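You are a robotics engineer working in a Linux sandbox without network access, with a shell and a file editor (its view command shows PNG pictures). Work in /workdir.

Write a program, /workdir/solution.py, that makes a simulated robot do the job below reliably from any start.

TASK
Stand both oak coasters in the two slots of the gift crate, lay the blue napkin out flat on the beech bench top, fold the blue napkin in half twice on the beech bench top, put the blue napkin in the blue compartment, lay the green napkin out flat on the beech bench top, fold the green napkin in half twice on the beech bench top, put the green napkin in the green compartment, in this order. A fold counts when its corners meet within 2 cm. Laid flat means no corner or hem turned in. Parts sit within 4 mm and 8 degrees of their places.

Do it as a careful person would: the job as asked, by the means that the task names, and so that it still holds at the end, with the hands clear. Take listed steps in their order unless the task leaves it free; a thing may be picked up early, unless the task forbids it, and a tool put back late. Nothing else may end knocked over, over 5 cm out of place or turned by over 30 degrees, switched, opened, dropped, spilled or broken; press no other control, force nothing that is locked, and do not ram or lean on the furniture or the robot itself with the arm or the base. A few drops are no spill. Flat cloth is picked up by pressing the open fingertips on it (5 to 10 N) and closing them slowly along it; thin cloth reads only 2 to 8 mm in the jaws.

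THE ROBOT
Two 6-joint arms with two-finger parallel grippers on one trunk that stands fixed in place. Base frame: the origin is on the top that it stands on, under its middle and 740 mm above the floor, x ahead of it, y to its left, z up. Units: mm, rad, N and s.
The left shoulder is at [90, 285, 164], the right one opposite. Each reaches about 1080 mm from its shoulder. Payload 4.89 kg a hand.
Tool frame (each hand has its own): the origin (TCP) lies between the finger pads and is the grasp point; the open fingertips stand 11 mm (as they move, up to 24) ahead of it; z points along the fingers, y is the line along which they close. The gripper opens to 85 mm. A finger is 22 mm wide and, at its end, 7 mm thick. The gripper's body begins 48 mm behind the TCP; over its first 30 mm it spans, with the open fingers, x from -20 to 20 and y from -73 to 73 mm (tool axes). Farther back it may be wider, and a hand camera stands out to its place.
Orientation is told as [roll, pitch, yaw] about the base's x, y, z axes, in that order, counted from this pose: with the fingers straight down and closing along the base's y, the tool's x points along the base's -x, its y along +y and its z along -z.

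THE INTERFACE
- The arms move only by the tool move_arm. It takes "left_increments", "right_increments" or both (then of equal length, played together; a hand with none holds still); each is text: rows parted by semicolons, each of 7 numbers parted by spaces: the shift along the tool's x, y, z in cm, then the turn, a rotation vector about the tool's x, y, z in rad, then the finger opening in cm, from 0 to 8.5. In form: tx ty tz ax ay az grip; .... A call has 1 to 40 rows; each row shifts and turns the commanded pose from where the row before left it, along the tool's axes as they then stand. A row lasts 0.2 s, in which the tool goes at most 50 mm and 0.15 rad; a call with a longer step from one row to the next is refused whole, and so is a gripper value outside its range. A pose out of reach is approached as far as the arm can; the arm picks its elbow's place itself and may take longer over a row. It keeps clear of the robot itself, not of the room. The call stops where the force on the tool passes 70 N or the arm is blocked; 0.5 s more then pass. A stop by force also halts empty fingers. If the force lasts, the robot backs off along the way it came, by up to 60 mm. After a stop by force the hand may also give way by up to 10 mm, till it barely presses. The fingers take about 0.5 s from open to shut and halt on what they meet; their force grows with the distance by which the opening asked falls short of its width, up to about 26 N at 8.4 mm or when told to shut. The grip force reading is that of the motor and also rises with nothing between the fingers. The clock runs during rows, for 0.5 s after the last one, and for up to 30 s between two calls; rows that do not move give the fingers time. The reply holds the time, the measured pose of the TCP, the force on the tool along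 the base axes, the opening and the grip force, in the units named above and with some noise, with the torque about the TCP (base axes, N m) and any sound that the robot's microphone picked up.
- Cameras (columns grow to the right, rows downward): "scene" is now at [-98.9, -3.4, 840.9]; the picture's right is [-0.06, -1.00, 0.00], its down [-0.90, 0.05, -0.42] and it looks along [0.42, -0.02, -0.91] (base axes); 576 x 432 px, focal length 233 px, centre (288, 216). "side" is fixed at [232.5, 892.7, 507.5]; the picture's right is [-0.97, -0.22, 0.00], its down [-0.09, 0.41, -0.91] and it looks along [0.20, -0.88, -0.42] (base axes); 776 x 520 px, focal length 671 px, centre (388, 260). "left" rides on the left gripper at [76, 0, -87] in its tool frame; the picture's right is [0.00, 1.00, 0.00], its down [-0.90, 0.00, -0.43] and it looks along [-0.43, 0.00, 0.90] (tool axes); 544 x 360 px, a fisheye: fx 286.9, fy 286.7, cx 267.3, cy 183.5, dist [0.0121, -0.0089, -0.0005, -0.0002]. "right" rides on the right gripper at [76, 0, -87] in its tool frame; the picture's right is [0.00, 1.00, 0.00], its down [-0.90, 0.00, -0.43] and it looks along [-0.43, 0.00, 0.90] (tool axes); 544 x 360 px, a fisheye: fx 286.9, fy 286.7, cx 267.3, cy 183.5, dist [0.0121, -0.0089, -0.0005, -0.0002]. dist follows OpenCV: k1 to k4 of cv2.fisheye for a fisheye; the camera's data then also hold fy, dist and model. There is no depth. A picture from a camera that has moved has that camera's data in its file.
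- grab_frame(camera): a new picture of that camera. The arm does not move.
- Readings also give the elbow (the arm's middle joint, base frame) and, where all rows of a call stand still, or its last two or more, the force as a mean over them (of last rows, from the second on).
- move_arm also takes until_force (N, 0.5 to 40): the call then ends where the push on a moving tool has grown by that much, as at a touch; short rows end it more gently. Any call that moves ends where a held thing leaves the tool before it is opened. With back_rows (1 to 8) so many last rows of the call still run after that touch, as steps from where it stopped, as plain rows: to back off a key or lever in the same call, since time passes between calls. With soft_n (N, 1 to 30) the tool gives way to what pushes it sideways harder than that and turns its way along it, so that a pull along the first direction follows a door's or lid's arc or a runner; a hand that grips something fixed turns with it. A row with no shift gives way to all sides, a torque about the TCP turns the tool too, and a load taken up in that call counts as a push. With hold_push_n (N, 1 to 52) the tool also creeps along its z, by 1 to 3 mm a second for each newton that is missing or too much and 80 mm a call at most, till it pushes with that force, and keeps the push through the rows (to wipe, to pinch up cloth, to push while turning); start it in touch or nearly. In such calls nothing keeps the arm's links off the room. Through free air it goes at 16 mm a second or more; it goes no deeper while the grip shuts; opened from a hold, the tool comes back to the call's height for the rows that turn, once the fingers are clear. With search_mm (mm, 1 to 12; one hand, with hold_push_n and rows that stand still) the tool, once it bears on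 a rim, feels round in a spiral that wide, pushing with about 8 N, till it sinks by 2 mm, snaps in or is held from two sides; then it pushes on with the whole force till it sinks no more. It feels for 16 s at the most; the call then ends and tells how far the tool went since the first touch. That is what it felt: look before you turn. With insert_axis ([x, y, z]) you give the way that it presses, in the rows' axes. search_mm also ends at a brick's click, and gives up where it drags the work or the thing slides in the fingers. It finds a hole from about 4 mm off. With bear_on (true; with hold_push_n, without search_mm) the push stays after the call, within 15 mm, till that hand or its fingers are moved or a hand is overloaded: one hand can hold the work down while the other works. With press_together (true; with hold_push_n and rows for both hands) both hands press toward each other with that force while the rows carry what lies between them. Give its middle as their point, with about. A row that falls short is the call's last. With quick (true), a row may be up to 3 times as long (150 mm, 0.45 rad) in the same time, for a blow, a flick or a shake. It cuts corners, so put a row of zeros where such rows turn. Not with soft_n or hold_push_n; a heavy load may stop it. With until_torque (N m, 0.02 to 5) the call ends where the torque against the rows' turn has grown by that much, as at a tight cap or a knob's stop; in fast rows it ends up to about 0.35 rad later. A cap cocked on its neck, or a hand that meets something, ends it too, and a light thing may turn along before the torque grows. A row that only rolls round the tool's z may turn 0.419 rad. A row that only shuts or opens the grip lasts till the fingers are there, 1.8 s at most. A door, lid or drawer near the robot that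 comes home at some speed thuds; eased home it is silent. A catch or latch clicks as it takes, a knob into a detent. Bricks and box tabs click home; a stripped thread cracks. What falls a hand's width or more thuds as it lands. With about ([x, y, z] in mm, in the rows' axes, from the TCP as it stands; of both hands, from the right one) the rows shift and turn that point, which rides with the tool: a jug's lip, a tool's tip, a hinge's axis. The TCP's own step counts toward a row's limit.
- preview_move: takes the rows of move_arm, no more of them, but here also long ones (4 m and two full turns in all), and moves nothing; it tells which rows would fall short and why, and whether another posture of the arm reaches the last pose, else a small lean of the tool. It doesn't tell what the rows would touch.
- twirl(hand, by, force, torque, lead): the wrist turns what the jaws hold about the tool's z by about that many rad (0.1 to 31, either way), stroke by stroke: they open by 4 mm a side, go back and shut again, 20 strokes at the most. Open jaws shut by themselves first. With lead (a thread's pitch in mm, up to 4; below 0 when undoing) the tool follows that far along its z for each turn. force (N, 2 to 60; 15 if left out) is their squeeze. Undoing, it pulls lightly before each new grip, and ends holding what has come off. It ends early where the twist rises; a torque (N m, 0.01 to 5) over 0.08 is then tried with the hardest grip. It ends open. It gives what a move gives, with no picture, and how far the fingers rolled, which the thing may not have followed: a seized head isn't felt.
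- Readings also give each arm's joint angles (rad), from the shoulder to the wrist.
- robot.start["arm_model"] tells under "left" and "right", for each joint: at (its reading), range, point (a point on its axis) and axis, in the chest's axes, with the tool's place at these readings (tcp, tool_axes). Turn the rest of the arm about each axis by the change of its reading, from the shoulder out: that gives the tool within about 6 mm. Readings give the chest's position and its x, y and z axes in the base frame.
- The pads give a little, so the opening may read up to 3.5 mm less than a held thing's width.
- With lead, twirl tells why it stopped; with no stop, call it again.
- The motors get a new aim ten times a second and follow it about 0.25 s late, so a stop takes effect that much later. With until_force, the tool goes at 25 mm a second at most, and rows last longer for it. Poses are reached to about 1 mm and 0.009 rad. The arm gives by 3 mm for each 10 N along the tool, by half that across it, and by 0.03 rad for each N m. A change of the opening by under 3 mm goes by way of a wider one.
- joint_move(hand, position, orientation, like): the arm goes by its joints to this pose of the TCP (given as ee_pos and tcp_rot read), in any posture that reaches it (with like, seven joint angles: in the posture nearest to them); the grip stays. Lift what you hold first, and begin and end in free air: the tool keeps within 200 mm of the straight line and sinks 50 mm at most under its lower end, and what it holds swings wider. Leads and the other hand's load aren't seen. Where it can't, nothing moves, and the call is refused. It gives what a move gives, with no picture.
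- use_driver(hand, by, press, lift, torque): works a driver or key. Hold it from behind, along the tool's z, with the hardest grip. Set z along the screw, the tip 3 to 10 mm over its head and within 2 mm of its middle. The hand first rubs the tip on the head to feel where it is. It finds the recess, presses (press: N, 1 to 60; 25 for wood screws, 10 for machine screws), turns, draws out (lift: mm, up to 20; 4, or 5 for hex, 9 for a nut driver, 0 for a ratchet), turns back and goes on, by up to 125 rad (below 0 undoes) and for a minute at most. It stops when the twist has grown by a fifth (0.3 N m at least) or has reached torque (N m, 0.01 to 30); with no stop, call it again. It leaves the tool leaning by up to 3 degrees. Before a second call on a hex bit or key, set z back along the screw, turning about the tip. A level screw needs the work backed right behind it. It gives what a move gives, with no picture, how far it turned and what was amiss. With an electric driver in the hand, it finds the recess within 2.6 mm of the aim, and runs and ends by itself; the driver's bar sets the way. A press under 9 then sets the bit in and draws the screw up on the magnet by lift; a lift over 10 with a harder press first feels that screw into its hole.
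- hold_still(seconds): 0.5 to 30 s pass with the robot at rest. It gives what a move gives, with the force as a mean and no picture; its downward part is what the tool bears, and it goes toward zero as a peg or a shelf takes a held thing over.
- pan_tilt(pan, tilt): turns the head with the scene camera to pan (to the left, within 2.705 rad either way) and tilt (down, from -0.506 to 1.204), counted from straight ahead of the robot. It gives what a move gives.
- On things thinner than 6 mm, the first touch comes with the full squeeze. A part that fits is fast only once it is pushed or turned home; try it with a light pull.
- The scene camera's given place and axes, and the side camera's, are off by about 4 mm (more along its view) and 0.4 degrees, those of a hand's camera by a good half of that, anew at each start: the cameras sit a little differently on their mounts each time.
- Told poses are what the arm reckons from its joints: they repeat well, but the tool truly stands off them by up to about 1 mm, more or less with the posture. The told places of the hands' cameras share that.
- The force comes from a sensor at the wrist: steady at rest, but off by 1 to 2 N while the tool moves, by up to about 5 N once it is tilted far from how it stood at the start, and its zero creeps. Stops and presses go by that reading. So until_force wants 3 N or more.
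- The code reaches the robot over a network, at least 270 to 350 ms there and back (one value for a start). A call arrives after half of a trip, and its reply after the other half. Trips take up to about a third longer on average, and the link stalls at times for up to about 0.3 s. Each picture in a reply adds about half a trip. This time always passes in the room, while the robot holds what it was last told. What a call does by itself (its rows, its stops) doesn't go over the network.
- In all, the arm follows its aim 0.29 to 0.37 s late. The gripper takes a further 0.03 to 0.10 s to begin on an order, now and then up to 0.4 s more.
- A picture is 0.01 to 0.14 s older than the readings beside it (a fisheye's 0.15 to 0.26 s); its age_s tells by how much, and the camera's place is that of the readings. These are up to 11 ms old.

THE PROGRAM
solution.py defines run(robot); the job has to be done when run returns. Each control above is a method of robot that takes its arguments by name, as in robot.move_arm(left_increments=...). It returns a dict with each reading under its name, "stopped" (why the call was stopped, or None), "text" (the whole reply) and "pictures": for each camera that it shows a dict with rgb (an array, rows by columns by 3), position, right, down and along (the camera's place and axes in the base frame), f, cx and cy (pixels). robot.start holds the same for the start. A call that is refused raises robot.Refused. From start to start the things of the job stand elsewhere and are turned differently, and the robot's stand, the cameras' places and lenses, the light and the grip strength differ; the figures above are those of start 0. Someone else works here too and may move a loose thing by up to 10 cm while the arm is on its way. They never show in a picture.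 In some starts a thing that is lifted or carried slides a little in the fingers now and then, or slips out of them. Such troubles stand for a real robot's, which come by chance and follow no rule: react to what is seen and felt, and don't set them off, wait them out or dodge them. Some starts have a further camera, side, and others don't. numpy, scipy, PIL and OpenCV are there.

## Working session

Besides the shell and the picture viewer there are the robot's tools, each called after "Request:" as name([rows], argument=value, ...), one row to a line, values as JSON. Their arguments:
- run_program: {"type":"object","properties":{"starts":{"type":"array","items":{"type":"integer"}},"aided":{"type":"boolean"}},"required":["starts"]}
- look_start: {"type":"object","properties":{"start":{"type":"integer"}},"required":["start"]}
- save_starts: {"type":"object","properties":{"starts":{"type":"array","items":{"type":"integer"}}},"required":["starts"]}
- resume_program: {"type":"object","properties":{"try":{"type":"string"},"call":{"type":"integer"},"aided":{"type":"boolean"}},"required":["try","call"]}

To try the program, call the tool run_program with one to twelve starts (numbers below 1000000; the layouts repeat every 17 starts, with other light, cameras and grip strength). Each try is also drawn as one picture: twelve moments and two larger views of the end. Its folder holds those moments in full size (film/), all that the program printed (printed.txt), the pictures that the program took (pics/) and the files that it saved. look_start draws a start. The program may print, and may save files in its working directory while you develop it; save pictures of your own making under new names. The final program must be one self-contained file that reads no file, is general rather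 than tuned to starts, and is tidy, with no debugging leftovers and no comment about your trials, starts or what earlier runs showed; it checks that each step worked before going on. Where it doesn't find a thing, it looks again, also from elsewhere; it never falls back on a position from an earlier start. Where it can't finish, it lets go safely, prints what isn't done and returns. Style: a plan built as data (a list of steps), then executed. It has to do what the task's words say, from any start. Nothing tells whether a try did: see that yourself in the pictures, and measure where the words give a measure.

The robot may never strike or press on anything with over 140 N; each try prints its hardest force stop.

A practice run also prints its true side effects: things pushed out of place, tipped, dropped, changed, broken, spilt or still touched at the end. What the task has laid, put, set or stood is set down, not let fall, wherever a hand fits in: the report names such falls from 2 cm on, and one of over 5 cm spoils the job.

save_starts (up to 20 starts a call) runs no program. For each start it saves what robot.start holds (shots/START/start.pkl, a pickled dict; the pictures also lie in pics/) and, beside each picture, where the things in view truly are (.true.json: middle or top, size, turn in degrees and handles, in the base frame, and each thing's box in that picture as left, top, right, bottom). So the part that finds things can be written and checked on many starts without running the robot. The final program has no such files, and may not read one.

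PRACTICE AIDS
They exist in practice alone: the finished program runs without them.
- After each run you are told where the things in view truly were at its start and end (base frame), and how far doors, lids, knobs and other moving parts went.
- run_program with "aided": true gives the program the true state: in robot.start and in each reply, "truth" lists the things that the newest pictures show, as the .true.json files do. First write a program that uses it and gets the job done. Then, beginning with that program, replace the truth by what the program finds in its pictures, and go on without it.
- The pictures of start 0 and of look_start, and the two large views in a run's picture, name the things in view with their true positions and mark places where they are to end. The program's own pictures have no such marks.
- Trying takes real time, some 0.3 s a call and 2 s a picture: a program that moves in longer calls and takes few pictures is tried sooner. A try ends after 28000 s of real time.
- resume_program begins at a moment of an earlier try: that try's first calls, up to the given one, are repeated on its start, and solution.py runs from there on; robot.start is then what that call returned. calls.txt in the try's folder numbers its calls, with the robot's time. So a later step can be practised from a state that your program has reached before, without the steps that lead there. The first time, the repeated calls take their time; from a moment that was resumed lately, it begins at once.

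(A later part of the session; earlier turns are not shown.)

```bash
cd /workdir; ls; wc -l src/*.py; cat exp/e55.py
```

```text
exp
pics
runs
shots
solution.py
src
src_old
start0
tools
view
  124 src/bench.py
  114 src/coasters.py
   51 src/dev.py
    9 src/devrun.py
  168 src/geo.py
   38 src/kin.py
  178 src/motion.py
  606 src/napkin.py
   68 src/plan.py
  241 src/sight.py
 1597 total
BASE = dict(shots=True, bite=43.0, shut=0.0, beyond=8.0)
TRIALS = [dict(bite=55.0), dict(bite=43.0, shut=7.0), dict(bite=29.0), dict(bite=55.0, shut=7.0), dict(bite=43.0)]
def order_corners(arms, nap):
    c = true_corners(arms); m = c.mean(0); s = OUTWARD[nap.open_hand()]
    ORDER[0] = sorted(range(4), key=lambda i: (c[i, 0] > m[0], s * c[i, 1] > s * m[1]))
def run(robot):
    st = start_no(); robot = Counting(robot); VAR.update(BASE); count = [st % 12 * 2]
    arms = Arms(robot); bench = Bench(arms); moves = ClothMoves(bench); coasters = Coasters(bench)
    now = lambda: arms.reply["t"]
    def act(nap, text, f, look=True):
        log("ACT", text, "napkin t", now(), "call", CALLS[0]); ok = True
        try: f()
        except (Trouble, robot.Refused) as e:
            log("TROUBLE", e); let_go(arms, coasters, moves); ok = False
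        nap.outline = None
        if look: nap.seen()
        return ok
    def close(nap, home=None):
        s = OUTWARD[nap.open_hand()]
        corner = home.at([57, 62 * s]) if home else nap.ends(nap.seen().quad())[1][0]
        nap.look_closely(corner, unit(np.array([1.0, s])))
    def trial():
        VAR.update(bite=43.0, shut=0.0); VAR.update(TRIALS[count[0] % 5]); count[0] += 1; log("TRIAL", VAR["bite"], VAR["shut"])
    def fold(nap, until):
        while now() < until:
            while now() < until:
                act(nap, "lay", nap.open_up)
                if nap.is_flat(): log("DONE napkin"); break
            if true_open(arms) < 0.85: return False
            order_corners(arms, nap); tell(arms, "flat"); log("open hand", nap.open_hand())
            act(nap, "fold", nap.fold_once); tell(arms, "halved"); log("is_halved", nap.is_halved())
            c = true_corners(arms)[ORDER[0]]
            if max(length(c[0] - c[1]), length(c[2] - c[3])) > 24: log("REDO"); continue
            for _ in range(3):
                if act(nap, "fold again", nap.fold_again):
                    tell(arms, "quartered"); log("is_quartered", nap.is_quartered())
                    if 0.18 < true_open(arms) < 0.33: return True
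                    break
                tell(arms, "halved"); log("is_halved", nap.is_halved())
                if not 0.42 < true_open(arms) < 0.58: break
            log("REDO")
        return False
    try:
        bench.check_camera(); bench.note_backgrounds()
        for colour, again in (("blue", False), ("green", False), ("green", True)):
            if now() > 790: break
            VAR["beyond"] = [6.0, 12.0][(st + (colour == "green")) % 2]
            log("VAR", colour, {"beyond": VAR["beyond"]})
            if not again: nap = Napkin(moves, colour); nap.seen()
            if not fold(nap, min(now() + 400, 900)): break
            close(nap)
            for k in range(0 if again else 2 if colour == "blue" else 3):
                if now() > 880 or not 0.17 < true_open(arms) < 0.36: break
                trial(); act(nap, "settle", lambda: nap.stow(Place([291, -15 * OUTWARD[nap.open_hand()]], 0), 0.0)); tell(arms, "moved"); close(nap)
            if colour == "blue" or again:
                trial(); ok = act(nap, "put", nap.stow, False); close(nap, bench.compartment(colour)); done = nap.is_stowed(); tell(arms, "stowed"); log("is_stowed", done)
                if not ok: break
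    except Exception: log("CRASH", traceback.format_exc()[-900:]); print("crash")
```

```bash
cd /workdir; cat src/napkin.py
```

```text
from bench import *  #src
# ---------------------------------------------------------------- handling cloth

CLOTH_HOLD = 0.3  # the least opening that tells of cloth in the jaws
HEM_DEPTH = 32.0  # how far from a hem it is pinched, so that both fingers land on the cloth
END_DEPTH = 45.0  # how much of a halved napkin's end is pinched to fold it again
OVERSHOOT = 8.0  # how far that end is carried past the other one; its crease draws it back

# A place to pinch: the point between the fingertips, the way into the cloth, the tool's yaw and how it leans aside.
Grip = namedtuple("Grip", "point inward yaw splay", defaults=[np.zeros(2)])


def fingers_at(grip, shift, height, opening, lean=np.zeros(2)):
    """The pose with the fingertips over a grip's point plus a shift, their lowest edge at height, leaning that way."""
    axes = turned(grip.yaw)
    for way in (grip.splay, lean):
        axes = Rotation.from_rotvec(np.cross(UP, np.r_[way, 0])).as_matrix() @ axes
    height += np.abs(axes[2, :2]) @ [11, opening / 2 + 7]
    return Pose(np.r_[grip.point + shift, height] - axes[:, 2] * tip_ahead(opening), axes, opening)


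def pressing_rows(poses):
    """Rows that change only the opening take seconds each; a slight shift along the fingers' edge keeps them short."""
    return [pose.but(by=pose.axes[:, 0] * 1.1 * (i % 2)) for i, pose in enumerate(poses)]


def hem_grips(a, b):
    """Grips for both hands near the ends of the hem from a to b, which has the cloth on its left; the nearer first."""
    along = unit(b - a)
    inward, yaw = left_of(along), nearest_angle(bearing(along), 0, np.pi)
    ends = sorted([a + 20 * along + HEM_DEPTH * inward, b - 20 * along + HEM_DEPTH * inward], key=lambda end: end @ heading(yaw))
    return {hand: Grip(end, inward, yaw) for hand, end in zip(HANDS if yaw < 0 else HANDS[::-1], ends)}


class ClothMoves:
    """The ways in which the hands pick cloth up, carry it and lay it down."""

    def __init__(self, bench):
        self.bench, self.arms = bench, bench.arms

    def grips_now(self, hands, inward):
        aim = self.arms.aim
        return {hand: Grip(aim[hand].fingertips()[:2], inward, aim[hand].yaw(hand)) for hand in hands}

    def press_through(self, legs, press):
        """Goes through the legs, a row each, with the fingertips pressed on the bench."""
        self.arms.play({hand: pressing_rows([leg[hand] for leg in legs]) for hand in legs[0]}, hold_push_n=press)

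    def pinch(self, grips, opening=40.0, press=7.0, level=0.0, clear=14.0, slide=0.0, drop=0.0, shut=0.0):
        """Presses the open fingertips on the cloth and shuts them; with slide 1, the inner one keeps its place."""
        arms = self.arms

        def at(height, gap=opening):
            lean = drop / (max(gap, 12) + 7)
            return {hand: fingers_at(grip, grip.inward * slide * (opening - gap) / 2, height, gap, -grip.inward * lean)
                    for hand, grip in grips.items()}

        arms.route(at(125), at(level + 4 + clear))
        arms.move(at(level + 4), step=5, until_force=8)
        short = max(arms.aim[hand].pos[2] - pose.pos[2] for hand, pose in at(level + 4).items())
        gaps = [opening] * 7 + list(np.linspace(opening, shut, 9)) + [shut] * 2
        self.press_through([at(level + 4 + short, gap) for gap in gaps], press)
        say(arms, "pinched", COLOUR[0], grips)  #dev
        arms.holding = {hand: CLOTH_HOLD for hand in grips if arms.opening(hand) > CLOTH_HOLD}
        return len(arms.holding) == len(grips)

    def unpinch(self, grips, opening=44.0, slide=0.0, level=0.0, drop=0.0):
        """Presses the fingertips down and opens them, which draws the cloth between them flat."""
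        shut = min(self.arms.aim[hand].grip for hand in grips)

        def at(gap):
            lean = drop / (max(gap, 30) + 7)
            return {hand: fingers_at(grip, -grip.inward * slide * gap / 2, level + 4, gap, grip.inward * lean)
                    for hand, grip in grips.items()}

        self.arms.holding.clear()
        self.arms.move(at(shut), step=8)
        self.press_through([at(gap) for gap in [shut] * 5 + list(np.linspace(shut, opening, 12)) + [opening] * 2], 4)
        say(self.arms, "unpinched", COLOUR[0], grips)  #dev
        self.lift_off(grips)

    def stroke_out(self, hand, grip, reach):
        """Pins the cloth with one finger and sweeps the other one out over a corner that is turned in."""
        self.arms.route({hand: fingers_at(grip, 0, 130, 0), OTHER[hand]: parked(OTHER[hand])}, {hand: fingers_at(grip, 0, 25, 0)})
        self.unpinch({hand: grip}, reach, slide=1.0, drop=0.8)

    def lift_off(self, hands):
        aim = self.arms.aim
        self.arms.move({hand: aim[hand].but(by=15 * UP) for hand in hands}, step=5)
        self.arms.route({hand: aim[hand].but(z=130) for hand in hands})

    def stretch(self, left, right, skew):
        """Presses a hand on each of two opposite hems and draws them apart, and askew, till the cloth between lies smooth."""
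        out, slack = unit(left - right), max(SIDE - length(left - right), 0)
        cramped = [max(290 - length(point - ARM_BASE[hand]), 0) for hand, point in zip(HANDS, (left, right))]
        lean = out * (cramped[1] - cramped[0]) / 220
        grips = {"left": Grip(left - 4 * out, -out, bearing(-out), lean),
                 "right": Grip(right + 4 * out, out, bearing(out), lean)}
        pull = out * (slack / 2 + 5) + skew / 2

        def at(part, height):
            return {hand: fingers_at(grip, OUTWARD[hand] * pull * part, height, 50) for hand, grip in grips.items()}

        self.arms.route(at(0, 110), at(0, 25))
        self.arms.move(at(0, 4), step=7)
        self.press_through([at(part, 4) for part in np.clip(np.arange(-5, 10) / 7, 0, 1)], 5)
        self.lift_off(HANDS)

    def release(self, hands, way):
        """Lets go, and strokes the cloth that stood in the jaws down along way with the trailing finger."""
        grips = self.grips_now(hands, -way)

        def at(gone, height, gap):
            return {hand: fingers_at(grip, way * gone, height, gap) for hand, grip in grips.items()}

        self.arms.holding.clear()
        self.arms.move(at(1, 8, 12), at(2, 8, 24), at(4, 7, 32), at(14, 5, 32), at(35, 4, 32), at(33, 30, 32), step=9)
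        self.arms.route(at(10, 110, 50))

    def draw_taut(self, most):
        """Moves the hands apart till the cloth between them pulls."""
        aim = self.arms.aim
        out = unit((aim["left"].pos - aim["right"].pos) * [1, 1, 0])
        self.arms.move({hand: aim[hand].but(by=out * OUTWARD[hand] * most / 2) for hand in HANDS}, step=3, until_force=3)
        say(self.arms, "taut", COLOUR[0])  #dev

    def hang(self, holder):
        """Holds the napkin up in front of the other hand."""
        arms, taker = self.arms, OTHER[holder]
        middle = mid_yaw(holder, hang_pose(holder).pos)
        high = hang_pose(holder, np.clip(arms.aim[holder].yaw(holder), middle - 2.7, middle + 2.7))
        arms.route({holder: arms.aim[holder].but(z=380)}, {holder: high, taker: halfway(taker)}, {taker: lookout(taker)})

    def scan(self, holder, colour):
        """Turns the hanging napkin before the other hand's camera; gives the points of its body."""
        arms, taker = self.arms, OTHER[holder]
        first = arms.aim[holder].yaw(holder)
        way = 1.0 if first < mid_yaw(holder, arms.aim[holder].pos) else -1.0
        shots = []
        for k in range(6):
            arms.route({holder: hang_pose(holder, first + way * k * np.pi / 6)})
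            view, hold = self.bench.look(taker), arms.measured(holder)
            shots.append((view, silhouette(view, self.bench.backdrops[taker], colour),
                          hold.pos - TIP * UP, hold.yaw(holder)))
        return carve(shots)

    def take_hem(self, holder, body, face):
        """The other hand takes the hanging napkin by a hem, on the side that brings this face of it underneath."""
        arms, taker, bite = self.arms, OTHER[holder], 25.0
        low = body[:, 2].min()
        tip = body[body[:, 2] < low + 6]
        tip = tip[np.linalg.norm(tip - tip[tip[:, 2].argmin()], axis=1) < 25].mean(0)[:2]

        def layer(rise):
            flat = body[np.abs(body[:, 2] - low - rise) < 4.5, :2]
            return flat[np.linalg.norm(flat - tip, axis=1) < 1.2 * rise + 15]

        rise = float(np.clip(-low - 205, 50, 80))
        cut, spine = layer(rise), tip * (1 + rise / low)
        if not len(cut) or not len(layer(40)):
            return False
        look = lookout(taker)
        ahead, axis = heading(look.yaw(taker)), fit_line(layer(40))[1]
        middle, now = mid_yaw(holder, arms.aim[holder].pos), arms.aim[holder].yaw(holder)
        options = []
        for out in (axis, -axis):
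            reach = (cut - spine) @ out
            edge = cut[reach > reach.max() - bite].mean(0)
            edge += out * (reach.max() - 4 - (edge - spine) @ out)
            yaw = nearest_angle(bearing(-ahead) - bearing(out), middle)
            cost = abs(yaw - now) * 4 - min(reach.max(), 65) - 100 * OUTWARD[taker] * cross(out, face)
            cost += 1000 * (abs(yaw - middle) > 2.9)
            options.append((cost, yaw, edge - out * bite))
        _, yaw, spot = min(options, key=lambda option: option[0])
        log("take: length %.0f" % -low, "tip", tip, "spot", spot, "costs", [round(o[0]) for o in options], "cross %.2f" % cross(axis, face))  #dev
        hold = hang_pose(holder, yaw)
        target = hold.fingertips() + spin(yaw) @ np.r_[spot, low + rise]
        grip = Pose(target - look.axes[:, 2] * (TIP - 4), look.axes, OPEN)
        ready = grip.but(by=-np.r_[ahead, 0] * ((grip.pos - look.pos)[:2] @ ahead))
        arms.route({holder: hold, taker: ready})
        arms.route({taker: grip}, step=25)
        arms.move({taker: grip.but(grip=0)})
        say(arms, "taken", COLOUR[0])  #dev
        if arms.opening(taker) > CLOTH_HOLD:
            arms.holding[taker] = CLOTH_HOLD
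        else:
            arms.route({taker: look})
        return taker in arms.holding

    def spread_and_lay(self, holder):
        """Brings both hands level, draws the napkin taut and drags it on to the bench, toward the robot."""
        arms, taker, way = self.arms, OTHER[holder], heading(np.pi)
        span = length(arms.aim[holder].fingertips() - arms.aim[taker].fingertips()) - 30
        places = {hand: [372, 20 * OUTWARD[holder] + span / 2 * OUTWARD[hand], 320] for hand in HANDS}
        yaws = {taker: -np.pi / 2 * OUTWARD[taker]}
        swung = arms.aim[holder].yaw(holder) + yaws[taker] - lookout(taker).yaw(taker)
        middle = mid_yaw(holder, places[holder])
        yaws[holder] = np.clip(swung, middle - 2.5, middle + 2.5)
        arms.route({hand: Pose(places[hand], turned(yaws[hand]), 0) for hand in HANDS}, step=35, turn=0.12)
        self.draw_taut(90)
        grips = self.grips_now(HANDS, -way)

        def at(gone, height):
            return {hand: fingers_at(grip, way * gone, height, 0) for hand, grip in grips.items()}

        arms.route(at(0, 225), step=35)
        arms.move(at(12, 200), at(65, 180), at(210, 35), at(235, 8), step=18)
        self.release(HANDS, way)
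        return way

    def lay_by_hem(self, grips):
        """Lifts the napkin by the hem that is pinched and drags it on to the bench, along the crate."""
        arms = self.arms
        near, far = grips.values()
        middle, half = (near.point + far.point) / 2, length(far.point - near.point) / 2 - 4
        way = np.array([0.0, np.sign(cross(near.inward, heading(near.yaw)))])
        goal = np.array([WORK_SPOT[0] - 3, -155 * way[1]])

        def swung(part, z):
            frame = Place(middle + (goal - middle) * part ** np.array([0.6, 2.0]), near.yaw * (1 - part))
            return {hand: Pose([*frame.at([x, 0]), z], turned(frame.yaw), 0) for hand, x in zip(grips, (-half, half))}

        arms.route(swung(0, 250), step=35)
        arms.move(*[swung(part, 265) for part in ramp(max(abs(near.yaw) / 0.13, length(goal - middle) / 25, 7))])
        self.draw_taut(30)
        taut = self.grips_now(HANDS, -way)

        def at(gone, height):
            return {hand: fingers_at(grip, way * gone, height, 0) for hand, grip in taut.items()}

        arms.move(at(0, 223), at(30, 203), at(110, 173), at(280, 40), at(298, 30), at(288, 4), step=16)
        say(arms, "down", COLOUR[0])  #dev
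        self.unpinch(self.grips_now(HANDS, -way), slide=1.0)
        return way

    def drape(self, grips, path, level, lean):
        """Lays what hangs from the grips down along a path of (way gone, height, share of the lean); lets go."""
        def at(gone, height, share=1.0, gap=0.0):
            return {hand: fingers_at(grip, grip.inward * gone, level + height, gap, grip.inward * lean * share)
                    for hand, grip in grips.items()}

        self.arms.route(at(*path[0]), step=20)
        say(self.arms, "lifted", COLOUR[0], grips)  #dev
        self.arms.move(*[at(*point) for point in path[1:]], at(0, 4.5), step=12)
        say(self.arms, "down", COLOUR[0], grips)  #dev
        self.arms.holding.clear()
        self.arms.move(at(1, 4, gap=12), at(3, 4, gap=24), at(3 + 40 * lean, 30, gap=28), step=8)
        self.arms.route(at(3 + 55 * lean, 125, 0, 40))

    def halve(self, grips, way):
        """Lifts the line that halves the napkin and lays both halves down together, dragging them that way."""
        self.arms.route({hand: fingers_at(grip, 0, 135, 0) for hand, grip in grips.items()}, step=20)
        near, far = grips.values()
        half = np.array([length(far.point - near.point) / 2, 0])
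        ends = {hand: Grip(WORK_SPOT - [6, 0] + 42 * way + out, way, 0.0) for hand, out in zip(grips, (-half, half))}
        self.drape(ends, [(-205, 140, 0), (-195, 114, 0), (-110, 88, 0.33), (-30, 25, 1)], 0.0, 0.5)

    def turn_over(self, starts, ends, is_all_held):
        """Carries the pinched end of a napkin over to its other end and lets go; puts it back if a layer stays behind."""
        def at(part, height, lean=0.0, gap=0.0, beyond=0.0):
            blend = {hand: Grip(*[a + (b - a) * part for a, b in zip(starts[hand], ends[hand])]) for hand in starts}
            return {hand: fingers_at(grip, grip.inward * beyond, height, gap, grip.inward * lean) for hand, grip in blend.items()}

        lean = 0.3
        self.arms.move(at(0.1, 25), at(0.35, 58), step=12)
        tell(self.arms, "raised")  #dev
        if not is_all_held():
            self.arms.move(at(0.08, 25), at(0, 10), step=12)
            self.unpinch(starts, END_DEPTH + 6, slide=1.0, level=1.0)
            raise Trouble("the lower layer did not come along")
        self.arms.move(at(0.6, 62, lean / 3), at(0.88, 34, lean), at(1, 12, lean), step=12)
        self.arms.holding.clear()
        self.arms.move(at(1, 14, lean, 8), at(1, 16, lean, 18), at(1, 48, lean, 18, 36 * lean), step=6)
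        self.arms.route({hand: self.arms.aim[hand].but(z=130) for hand in starts})

    def smooth_down(self, grips, reach):
< truncated lines 277-339 >
...nd)
        mask = colour_mask(view, self.colour, zoom=2)
        view.blank(mask, self.bench.compartment(self.colour), (COMPARTMENT + 4,) * 2, [RIM_TOP], zoom=2)
        found = [outline for outline in patches(view, mask, self.colour, 3.0)
                 if 60 < outline.middle[0] < 720 and abs(outline.middle[1] - self.bench.crate.middle[1]) < 600
                 and min(length(outline.middle - base) for base in ARM_BASE.values()) > 170]
        return max(found, key=lambda outline: outline.depth(spot), default=None)

    def look_round(self, spot):
        for _ in range(3):
            outline = self.look_at(spot)
            if outline is None or length(outline.middle - spot) < 50:
                break
            spot = outline.middle
        return outline

    def find(self):
        beside = np.array([0, 280 * OUTWARD[self.side]])
        outline = self.look_round(WORK_SPOT if self.handled else self.bench.crate.at(beside))
        if outline is None:
            crate = self.bench.look_at_crate()
            outline = self.bench.contents(self.colour)
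            for spot in (crate.at(beside), WORK_SPOT, crate.middle, crate.at(-beside)):
                outline = outline or self.look_round(spot)
        if outline is None:
            raise Trouble(f"the {self.colour} napkin is not to be seen")
        return outline

    def seen(self):
        if self.outline is None:
            COLOUR[0] = self.colour + " napkin"  #dev
            self.outline = self.find()
            q = self.outline.quad()  #dev
            say(self.arms, "seen area %.2f quad %s sides %s dents %s" % (self.outline.area / SIDE ** 2, q.round().astype(int).tolist(), side_lengths(q).round(), self.outline.dents(q).round()), COLOUR[0], [])  #dev
        return self.outline

    def take_in_hand(self):
        """The outline to work by, which is out of date from then on."""
        outline, self.outline = self.seen(), None
        return outline

    def have_room(self, grips, opening=40.0):
        return all(self.bench.has_room(hand, grip.point, grip.yaw, opening) for hand, grip in grips.items())

    def pinch(self, grips, **options):
        """Pinches with each hand, or else smooths the pleats out again."""
        if not self.moves.pinch(grips, **options):
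            self.misses += [grip.point for grip in grips.values()]
            self.moves.unpinch(grips)
            raise Trouble("the pinch did not catch the cloth")
        self.handled, self.stretches, self.strokes, self.misses = True, 0, 0, []

    def missed_near(self, point):
        return sum(length(point - miss) < 20 for miss in self.misses)

    # laying it out

    def best_tip(self, outline):
        """The hand and the grip for the most corner-like tip of the outline, or else for any part of the cloth."""
        places = [(corner.doubt + rank, corner.tip + corner.inward * inset, corner.inward, bearing(corner.inward) + turn)
                  for corner in outline.corners() for rank, inset, turn in ((0, 16, np.pi / 2), (0.7, 22, 0))]
        inside = grid(*[np.arange(low, high, 15.0) for low, high in zip(outline.points.min(0), outline.points.max(0))])
        places += [(30 - outline.depth(point) / 5, point, unit(outline.middle - point), self.bench.crate.yaw + turn)
                   for point in inside.reshape(-1, 2) if outline.depth(point) > 6 for turn in (0, np.pi / 2)]
        options = []
        for cost, point, inward, across in places:
            for hand in HANDS:
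                middle = mid_yaw(hand, point)
                for yaw in nearest_angle(across + np.array([0, np.pi]), middle):
                    worry = 10 * self.missed_near(point) + abs(yaw - middle) / 20 - OUTWARD[hand] * point[1] / 1000
                    options.append((cost + worry, hand, Grip(point, inward, yaw)))
        for _, hand, grip in sorted(options, key=lambda option: option[0]):
            if OUTWARD[hand] * grip.point[1] > -160 and self.have_room({hand: grip}):
                log("tip %.1f" % _, hand, grip.point, "yaw %.2f" % grip.yaw)  #dev
                return hand, grip
        raise Trouble(f"there is no room to pinch the {self.colour} napkin")

    def best_hem(self, outline, square):
        """Grips for the stretch of the outline that is most surely a free hem; None if none is sure enough."""
        if square:
            corners = outline.quad()
            hems = [((dent + abs(SIDE - length(b - a)) / 2) / 5, a, b)
                    for dent, (a, b) in zip(outline.dents(corners), sides(corners))]
        else:
            hems = outline.hems()
        options = []
        for doubt, a, b in hems:
            grips = hem_grips(a, b)
            doubt += (3 if square else 12) * max(cross(self.held_side, unit(b - a)) - 0.5, 0)
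            doubt += 1.5 * max(self.missed_near(grip.point) for grip in grips.values()) ** 2
            if doubt < 7.5 and self.have_room(grips):
                options.append((doubt, grips))
        log("hems", [(round(float(d), 1), [g.point.round().tolist() for g in gs.values()]) for d, gs in sorted(options, key=lambda o: o[0])[:2]], "square" * int(square), "lays", self.hem_lays)  #dev
        return min(options, key=lambda option: option[0])[1] if options else None

    def shake_out(self, outline):
        """Hangs the napkin up by a tip, takes a hem with the other hand and lays it down spread between the two."""
        holder, grip = self.best_tip(outline)
        self.arms.route({OTHER[holder]: parked(OTHER[holder])})
        self.pinch({holder: grip}, level=2.0, clear=60.0)
        self.hem_lays = 0
        self.moves.hang(holder)
        upper_face = heading(bearing(grip.inward) - grip.yaw)
        for _ in range(3):
            body = self.moves.scan(holder, self.colour)
            if len(body) and self.moves.take_hem(holder, body, upper_face):
                self.held_side = self.moves.spread_and_lay(holder)
                return
        raise Trouble("the second hand did not catch the hanging napkin")

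    def smooth(self, corners):
        """Stretches the napkin across its near and its far end, and pulls it square as it does so."""
        far_left, near_left, near_right, far_right = facing(corners, heading(np.pi / 2))
        along = unit(far_left + far_right - near_left - near_right)
        skew = along * ((far_right + near_right - far_left - near_left) @ along) / 2
        self.stretches += 1
        log("SMOOTH skew", skew)  #dev
        for part in (0.16, 0.84):
            self.moves.stretch(near_left + (far_left - near_left) * part, near_right + (far_right - near_right) * part, 0.4 * skew)

    def stroke_a_corner(self, outline):
        """Strokes out the corner that is turned in the most; tells whether there was one that a hand could reach."""
        corners = outline.quad()
        for corner in sorted([corner for corner in corners if outline.depth(corner) < -7], key=outline.depth):
            inward = unit(corners.mean(0) - corner)
            depth = float(np.clip(20 - 2 * outline.depth(corner), 45, 95))
            point, reach = corner + inward * depth, min(depth, OPEN)
            middle = point - inward * reach / 2
            for hand in HANDS if point[1] > 0 else HANDS[::-1]:
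                yaw = nearest_angle(bearing(inward) + np.pi / 2, mid_yaw(hand, point), np.pi)
                away = middle - ARM_BASE[hand]
                aside = left_of(inward) * np.sign(cross(inward, away)) * np.clip(280 - length(away), 0, 40) * 1.6
                if self.bench.has_room(hand, middle + aside, yaw, reach):
                    log("STROKE", hand, corner, "dent %.0f" % -outline.depth(corner), aside)  #dev
                    self.strokes += 1
                    self.moves.stroke_out(hand, Grip(point, inward, yaw, aside / 220), reach)
                    return True
        return False

    def open_up(self):
        """One round of laying out: smoothing it, laying it by a hem if one lies free, or else shaking it out."""
        outline = self.take_in_hand()
        corners = outline.quad()
        spans = side_lengths(corners)
        square = outline.area > 0.76 * SIDE ** 2 and spans.min() > SIDE - 65 and spans.max() < SIDE + 20
        if square and self.hem_lays and self.is_squarely_placed(corners):
            if self.stretches and self.strokes < 2 and self.stroke_a_corner(outline):
                return
            if self.stretches < 2:
                return self.smooth(corners)
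        grips = self.best_hem(outline, square) if self.hem_lays < 3 else None
        if grips is None:
            return self.shake_out(outline)
        self.pinch(grips)
        self.hem_lays += 1
        self.held_side = self.moves.lay_by_hem(grips)

    def is_squarely_placed(self, corners):
        grips = self.first_fold(corners)
        return abs(grips["left"].yaw) < 0.3 and abs(corners.mean(0)[1]) < 90 and self.have_room(grips)

    def is_flat(self):
        """Whether it lies smooth and square, with no corner or hem turned in."""
        outline = self.seen()
        corners, tips = outline.quad(), outline.tips()
        spans, diagonals = side_lengths(tips), np.linalg.norm(tips[:2] - tips[2:], axis=1)
        lenience = 3 * (self.stretches > 1)
        log("flat? spans", spans, "diagonals", diagonals)  #dev
        return (self.stretches > 0 and spans.min() > SIDE - 11 - lenience and spans.max() < SIDE + 12
                and np.ptp(diagonals) < 15 + 3 * lenience and outline.area > 0.92 * SIDE ** 2
                and outline.dents(corners).max() < 8 + lenience and self.is_squarely_placed(corners))

    # folding it

    def open_hand(self):
        """The hand on whose side the hems meet in the first fold: the hem by which it was laid down goes underneath."""
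        return "right" if self.held_side[1] > 0.5 else "left"

    def first_fold(self, corners):
        """Grips on the line that halves the flat napkin from near to far."""
        a, b, c, d = facing(corners, heading(np.pi / 2))
        near, far, hand = (b + c) / 2, (a + d) / 2, self.open_hand()
        along = unit(far - near)
        way, yaw = -OUTWARD[hand] * left_of(along), bearing(along)
        return {hand: Grip(near + 22 * along, way, yaw), OTHER[hand]: Grip(far - 22 * along, way, yaw)}

    def ends(self, corners):
        """The near and the far end of a napkin that has been folded, each as its open corner and its other one."""
        far_right, far_left, near_left, near_right = facing(corners, heading(0))
        order = 1 if self.open_hand() == "left" else -1
        return (near_left, near_right)[::order], (far_left, far_right)[::order]

    def end_grips(self, end, depth, aside=0.0, apart=82.0):
        """Grips for both hands, side by side, that lie so far beyond an end; the one at the open corner first."""
        hand, out = self.open_hand(), unit(end[0] - end[1])
        ahead = -OUTWARD[hand] * left_of(out)
        first = end[0] + depth * ahead + (aside - 20) * out
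        return {hand: Grip(first, ahead, bearing(-out), 0.12 * out),
                OTHER[hand]: Grip(first - apart * out, ahead, bearing(out), -0.22 * out)}

    def fold_once(self):
        grips = self.first_fold(self.take_in_hand().tips())
        self.pinch(grips, opening=39.0, press=9.0)
        self.moves.halve(grips, np.array([0.0, -OUTWARD[self.open_hand()]]))

    def is_all_held(self):
        """Whether no layer of the end that is raised lies behind on the bench."""
        hand = self.open_hand()
        view, hold = self.bench.look(hand), self.arms.aim[hand].fingertips()[:2]
        behind = hold + grid(np.arange(-110.0, -20.0, 2.0), np.arange(-70.0, 71.0, 2.0))
        log("behind", 4 * view.sample(colour_mask(view, self.colour), behind, 5.0).sum())  #dev
        return 4 * view.sample(colour_mask(view, self.colour), behind, 5.0).sum() < 120

    def fold_again(self):
        near, far = self.ends(self.take_in_hand().tips())
        deeper, inset = [(0, 0), (4, -6), (-3, -3)][self.second_folds % 3]
        depth, opening = END_DEPTH + deeper, END_DEPTH - 5
        self.second_folds += 1
        log("near", near, "far", far)  #dev
        self.pinch(self.end_grips(near, depth - opening / 2, inset), opening=opening, press=8.0, level=1.0, slide=1.0)
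        ends = self.end_grips(far, VAR.get("beyond", OVERSHOOT) - depth, inset + 2)
        self.moves.turn_over(self.end_grips(near, depth, inset), ends, self.is_all_held)
        grips = self.end_grips(far, VAR.get("beyond", OVERSHOOT) - 88)
        self.moves.smooth_down({hand: grip._replace(inward=-grip.inward) for hand, grip in grips.items()}, 84.0)

    def is_halved(self):
        outline = self.seen()
        corners = facing(outline.quad(), heading(-np.pi / 2))
        shortfall = np.tile([SIDE, SIDE / 2], 2) - side_lengths(corners)
        excess = side_lengths(facing(outline.box(), heading(-np.pi / 2)))[:2] - [SIDE, SIDE / 2]
        log("halved?", shortfall, excess, outline.dents(corners))  #dev
        return shortfall.max() < 13 and (excess < [11, 5.5]).all() and outline.dents(corners).max() < 9.5

    def is_quartered(self):
        outline = self.seen()
        corners = outline.quad()
        excess = side_lengths(corners) - SIDE / 2
        return excess.min() > -8 and excess.max() < 10 and outline.dents(corners).max() < 10

    # putting it away

    def look_closely(self, corner, out):
        """Two close views of the corner at which the folded napkin's four corners lie."""
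        hand = self.open_hand()
        for beyond in (-25, 34):
            self.arms.route({hand: Pose([*(corner + beyond * out), 115], turned(bearing(-out)), OPEN), OTHER[hand]: parked(OTHER[hand])})
            self.bench.look(hand)
        self.arms.route({hand: self.arms.aim[hand].but(z=200)})

    def stow(self, home=None, level=FLOOR_TOP):
        """Takes the folded napkin by the middle of its last fold and lays it into its compartment."""
        hand, home, bite = self.side, home or self.bench.compartment(self.colour), VAR["bite"]
        _, _, left, right = facing(self.take_in_hand().quad(), heading(0))
        inward, opening, yaw = left_of(unit(right - left)), bite + 10, -OUTWARD[hand] * np.pi / 2
        grip = Grip((left + right) / 2 + (bite - opening / 2) * inward, inward, bearing(inward) + yaw)
        self.arms.route({OTHER[hand]: parked(OTHER[hand])})
        self.pinch({hand: grip}, opening=opening, press=9.0, clear=25.0, slide=1.0, drop=2.6, shut=VAR["shut"])
        tell(self.arms, "regripped", [hand])  #dev
        start = grip._replace(point=grip.point + inward * (opening - VAR["shut"]) / 2)
        self.moves.carry(hand, start, Grip(home.at([bite - 70, 0]), heading(home.yaw), home.yaw + yaw), bite, level)

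    def is_stowed(self):
        """Whether it lies in its compartment, with nothing of it hanging out."""
        self.bench.look_at_crate()
        if self.bench.contents(self.colour) is None:
            return False
        self.outline = None
        return True
```

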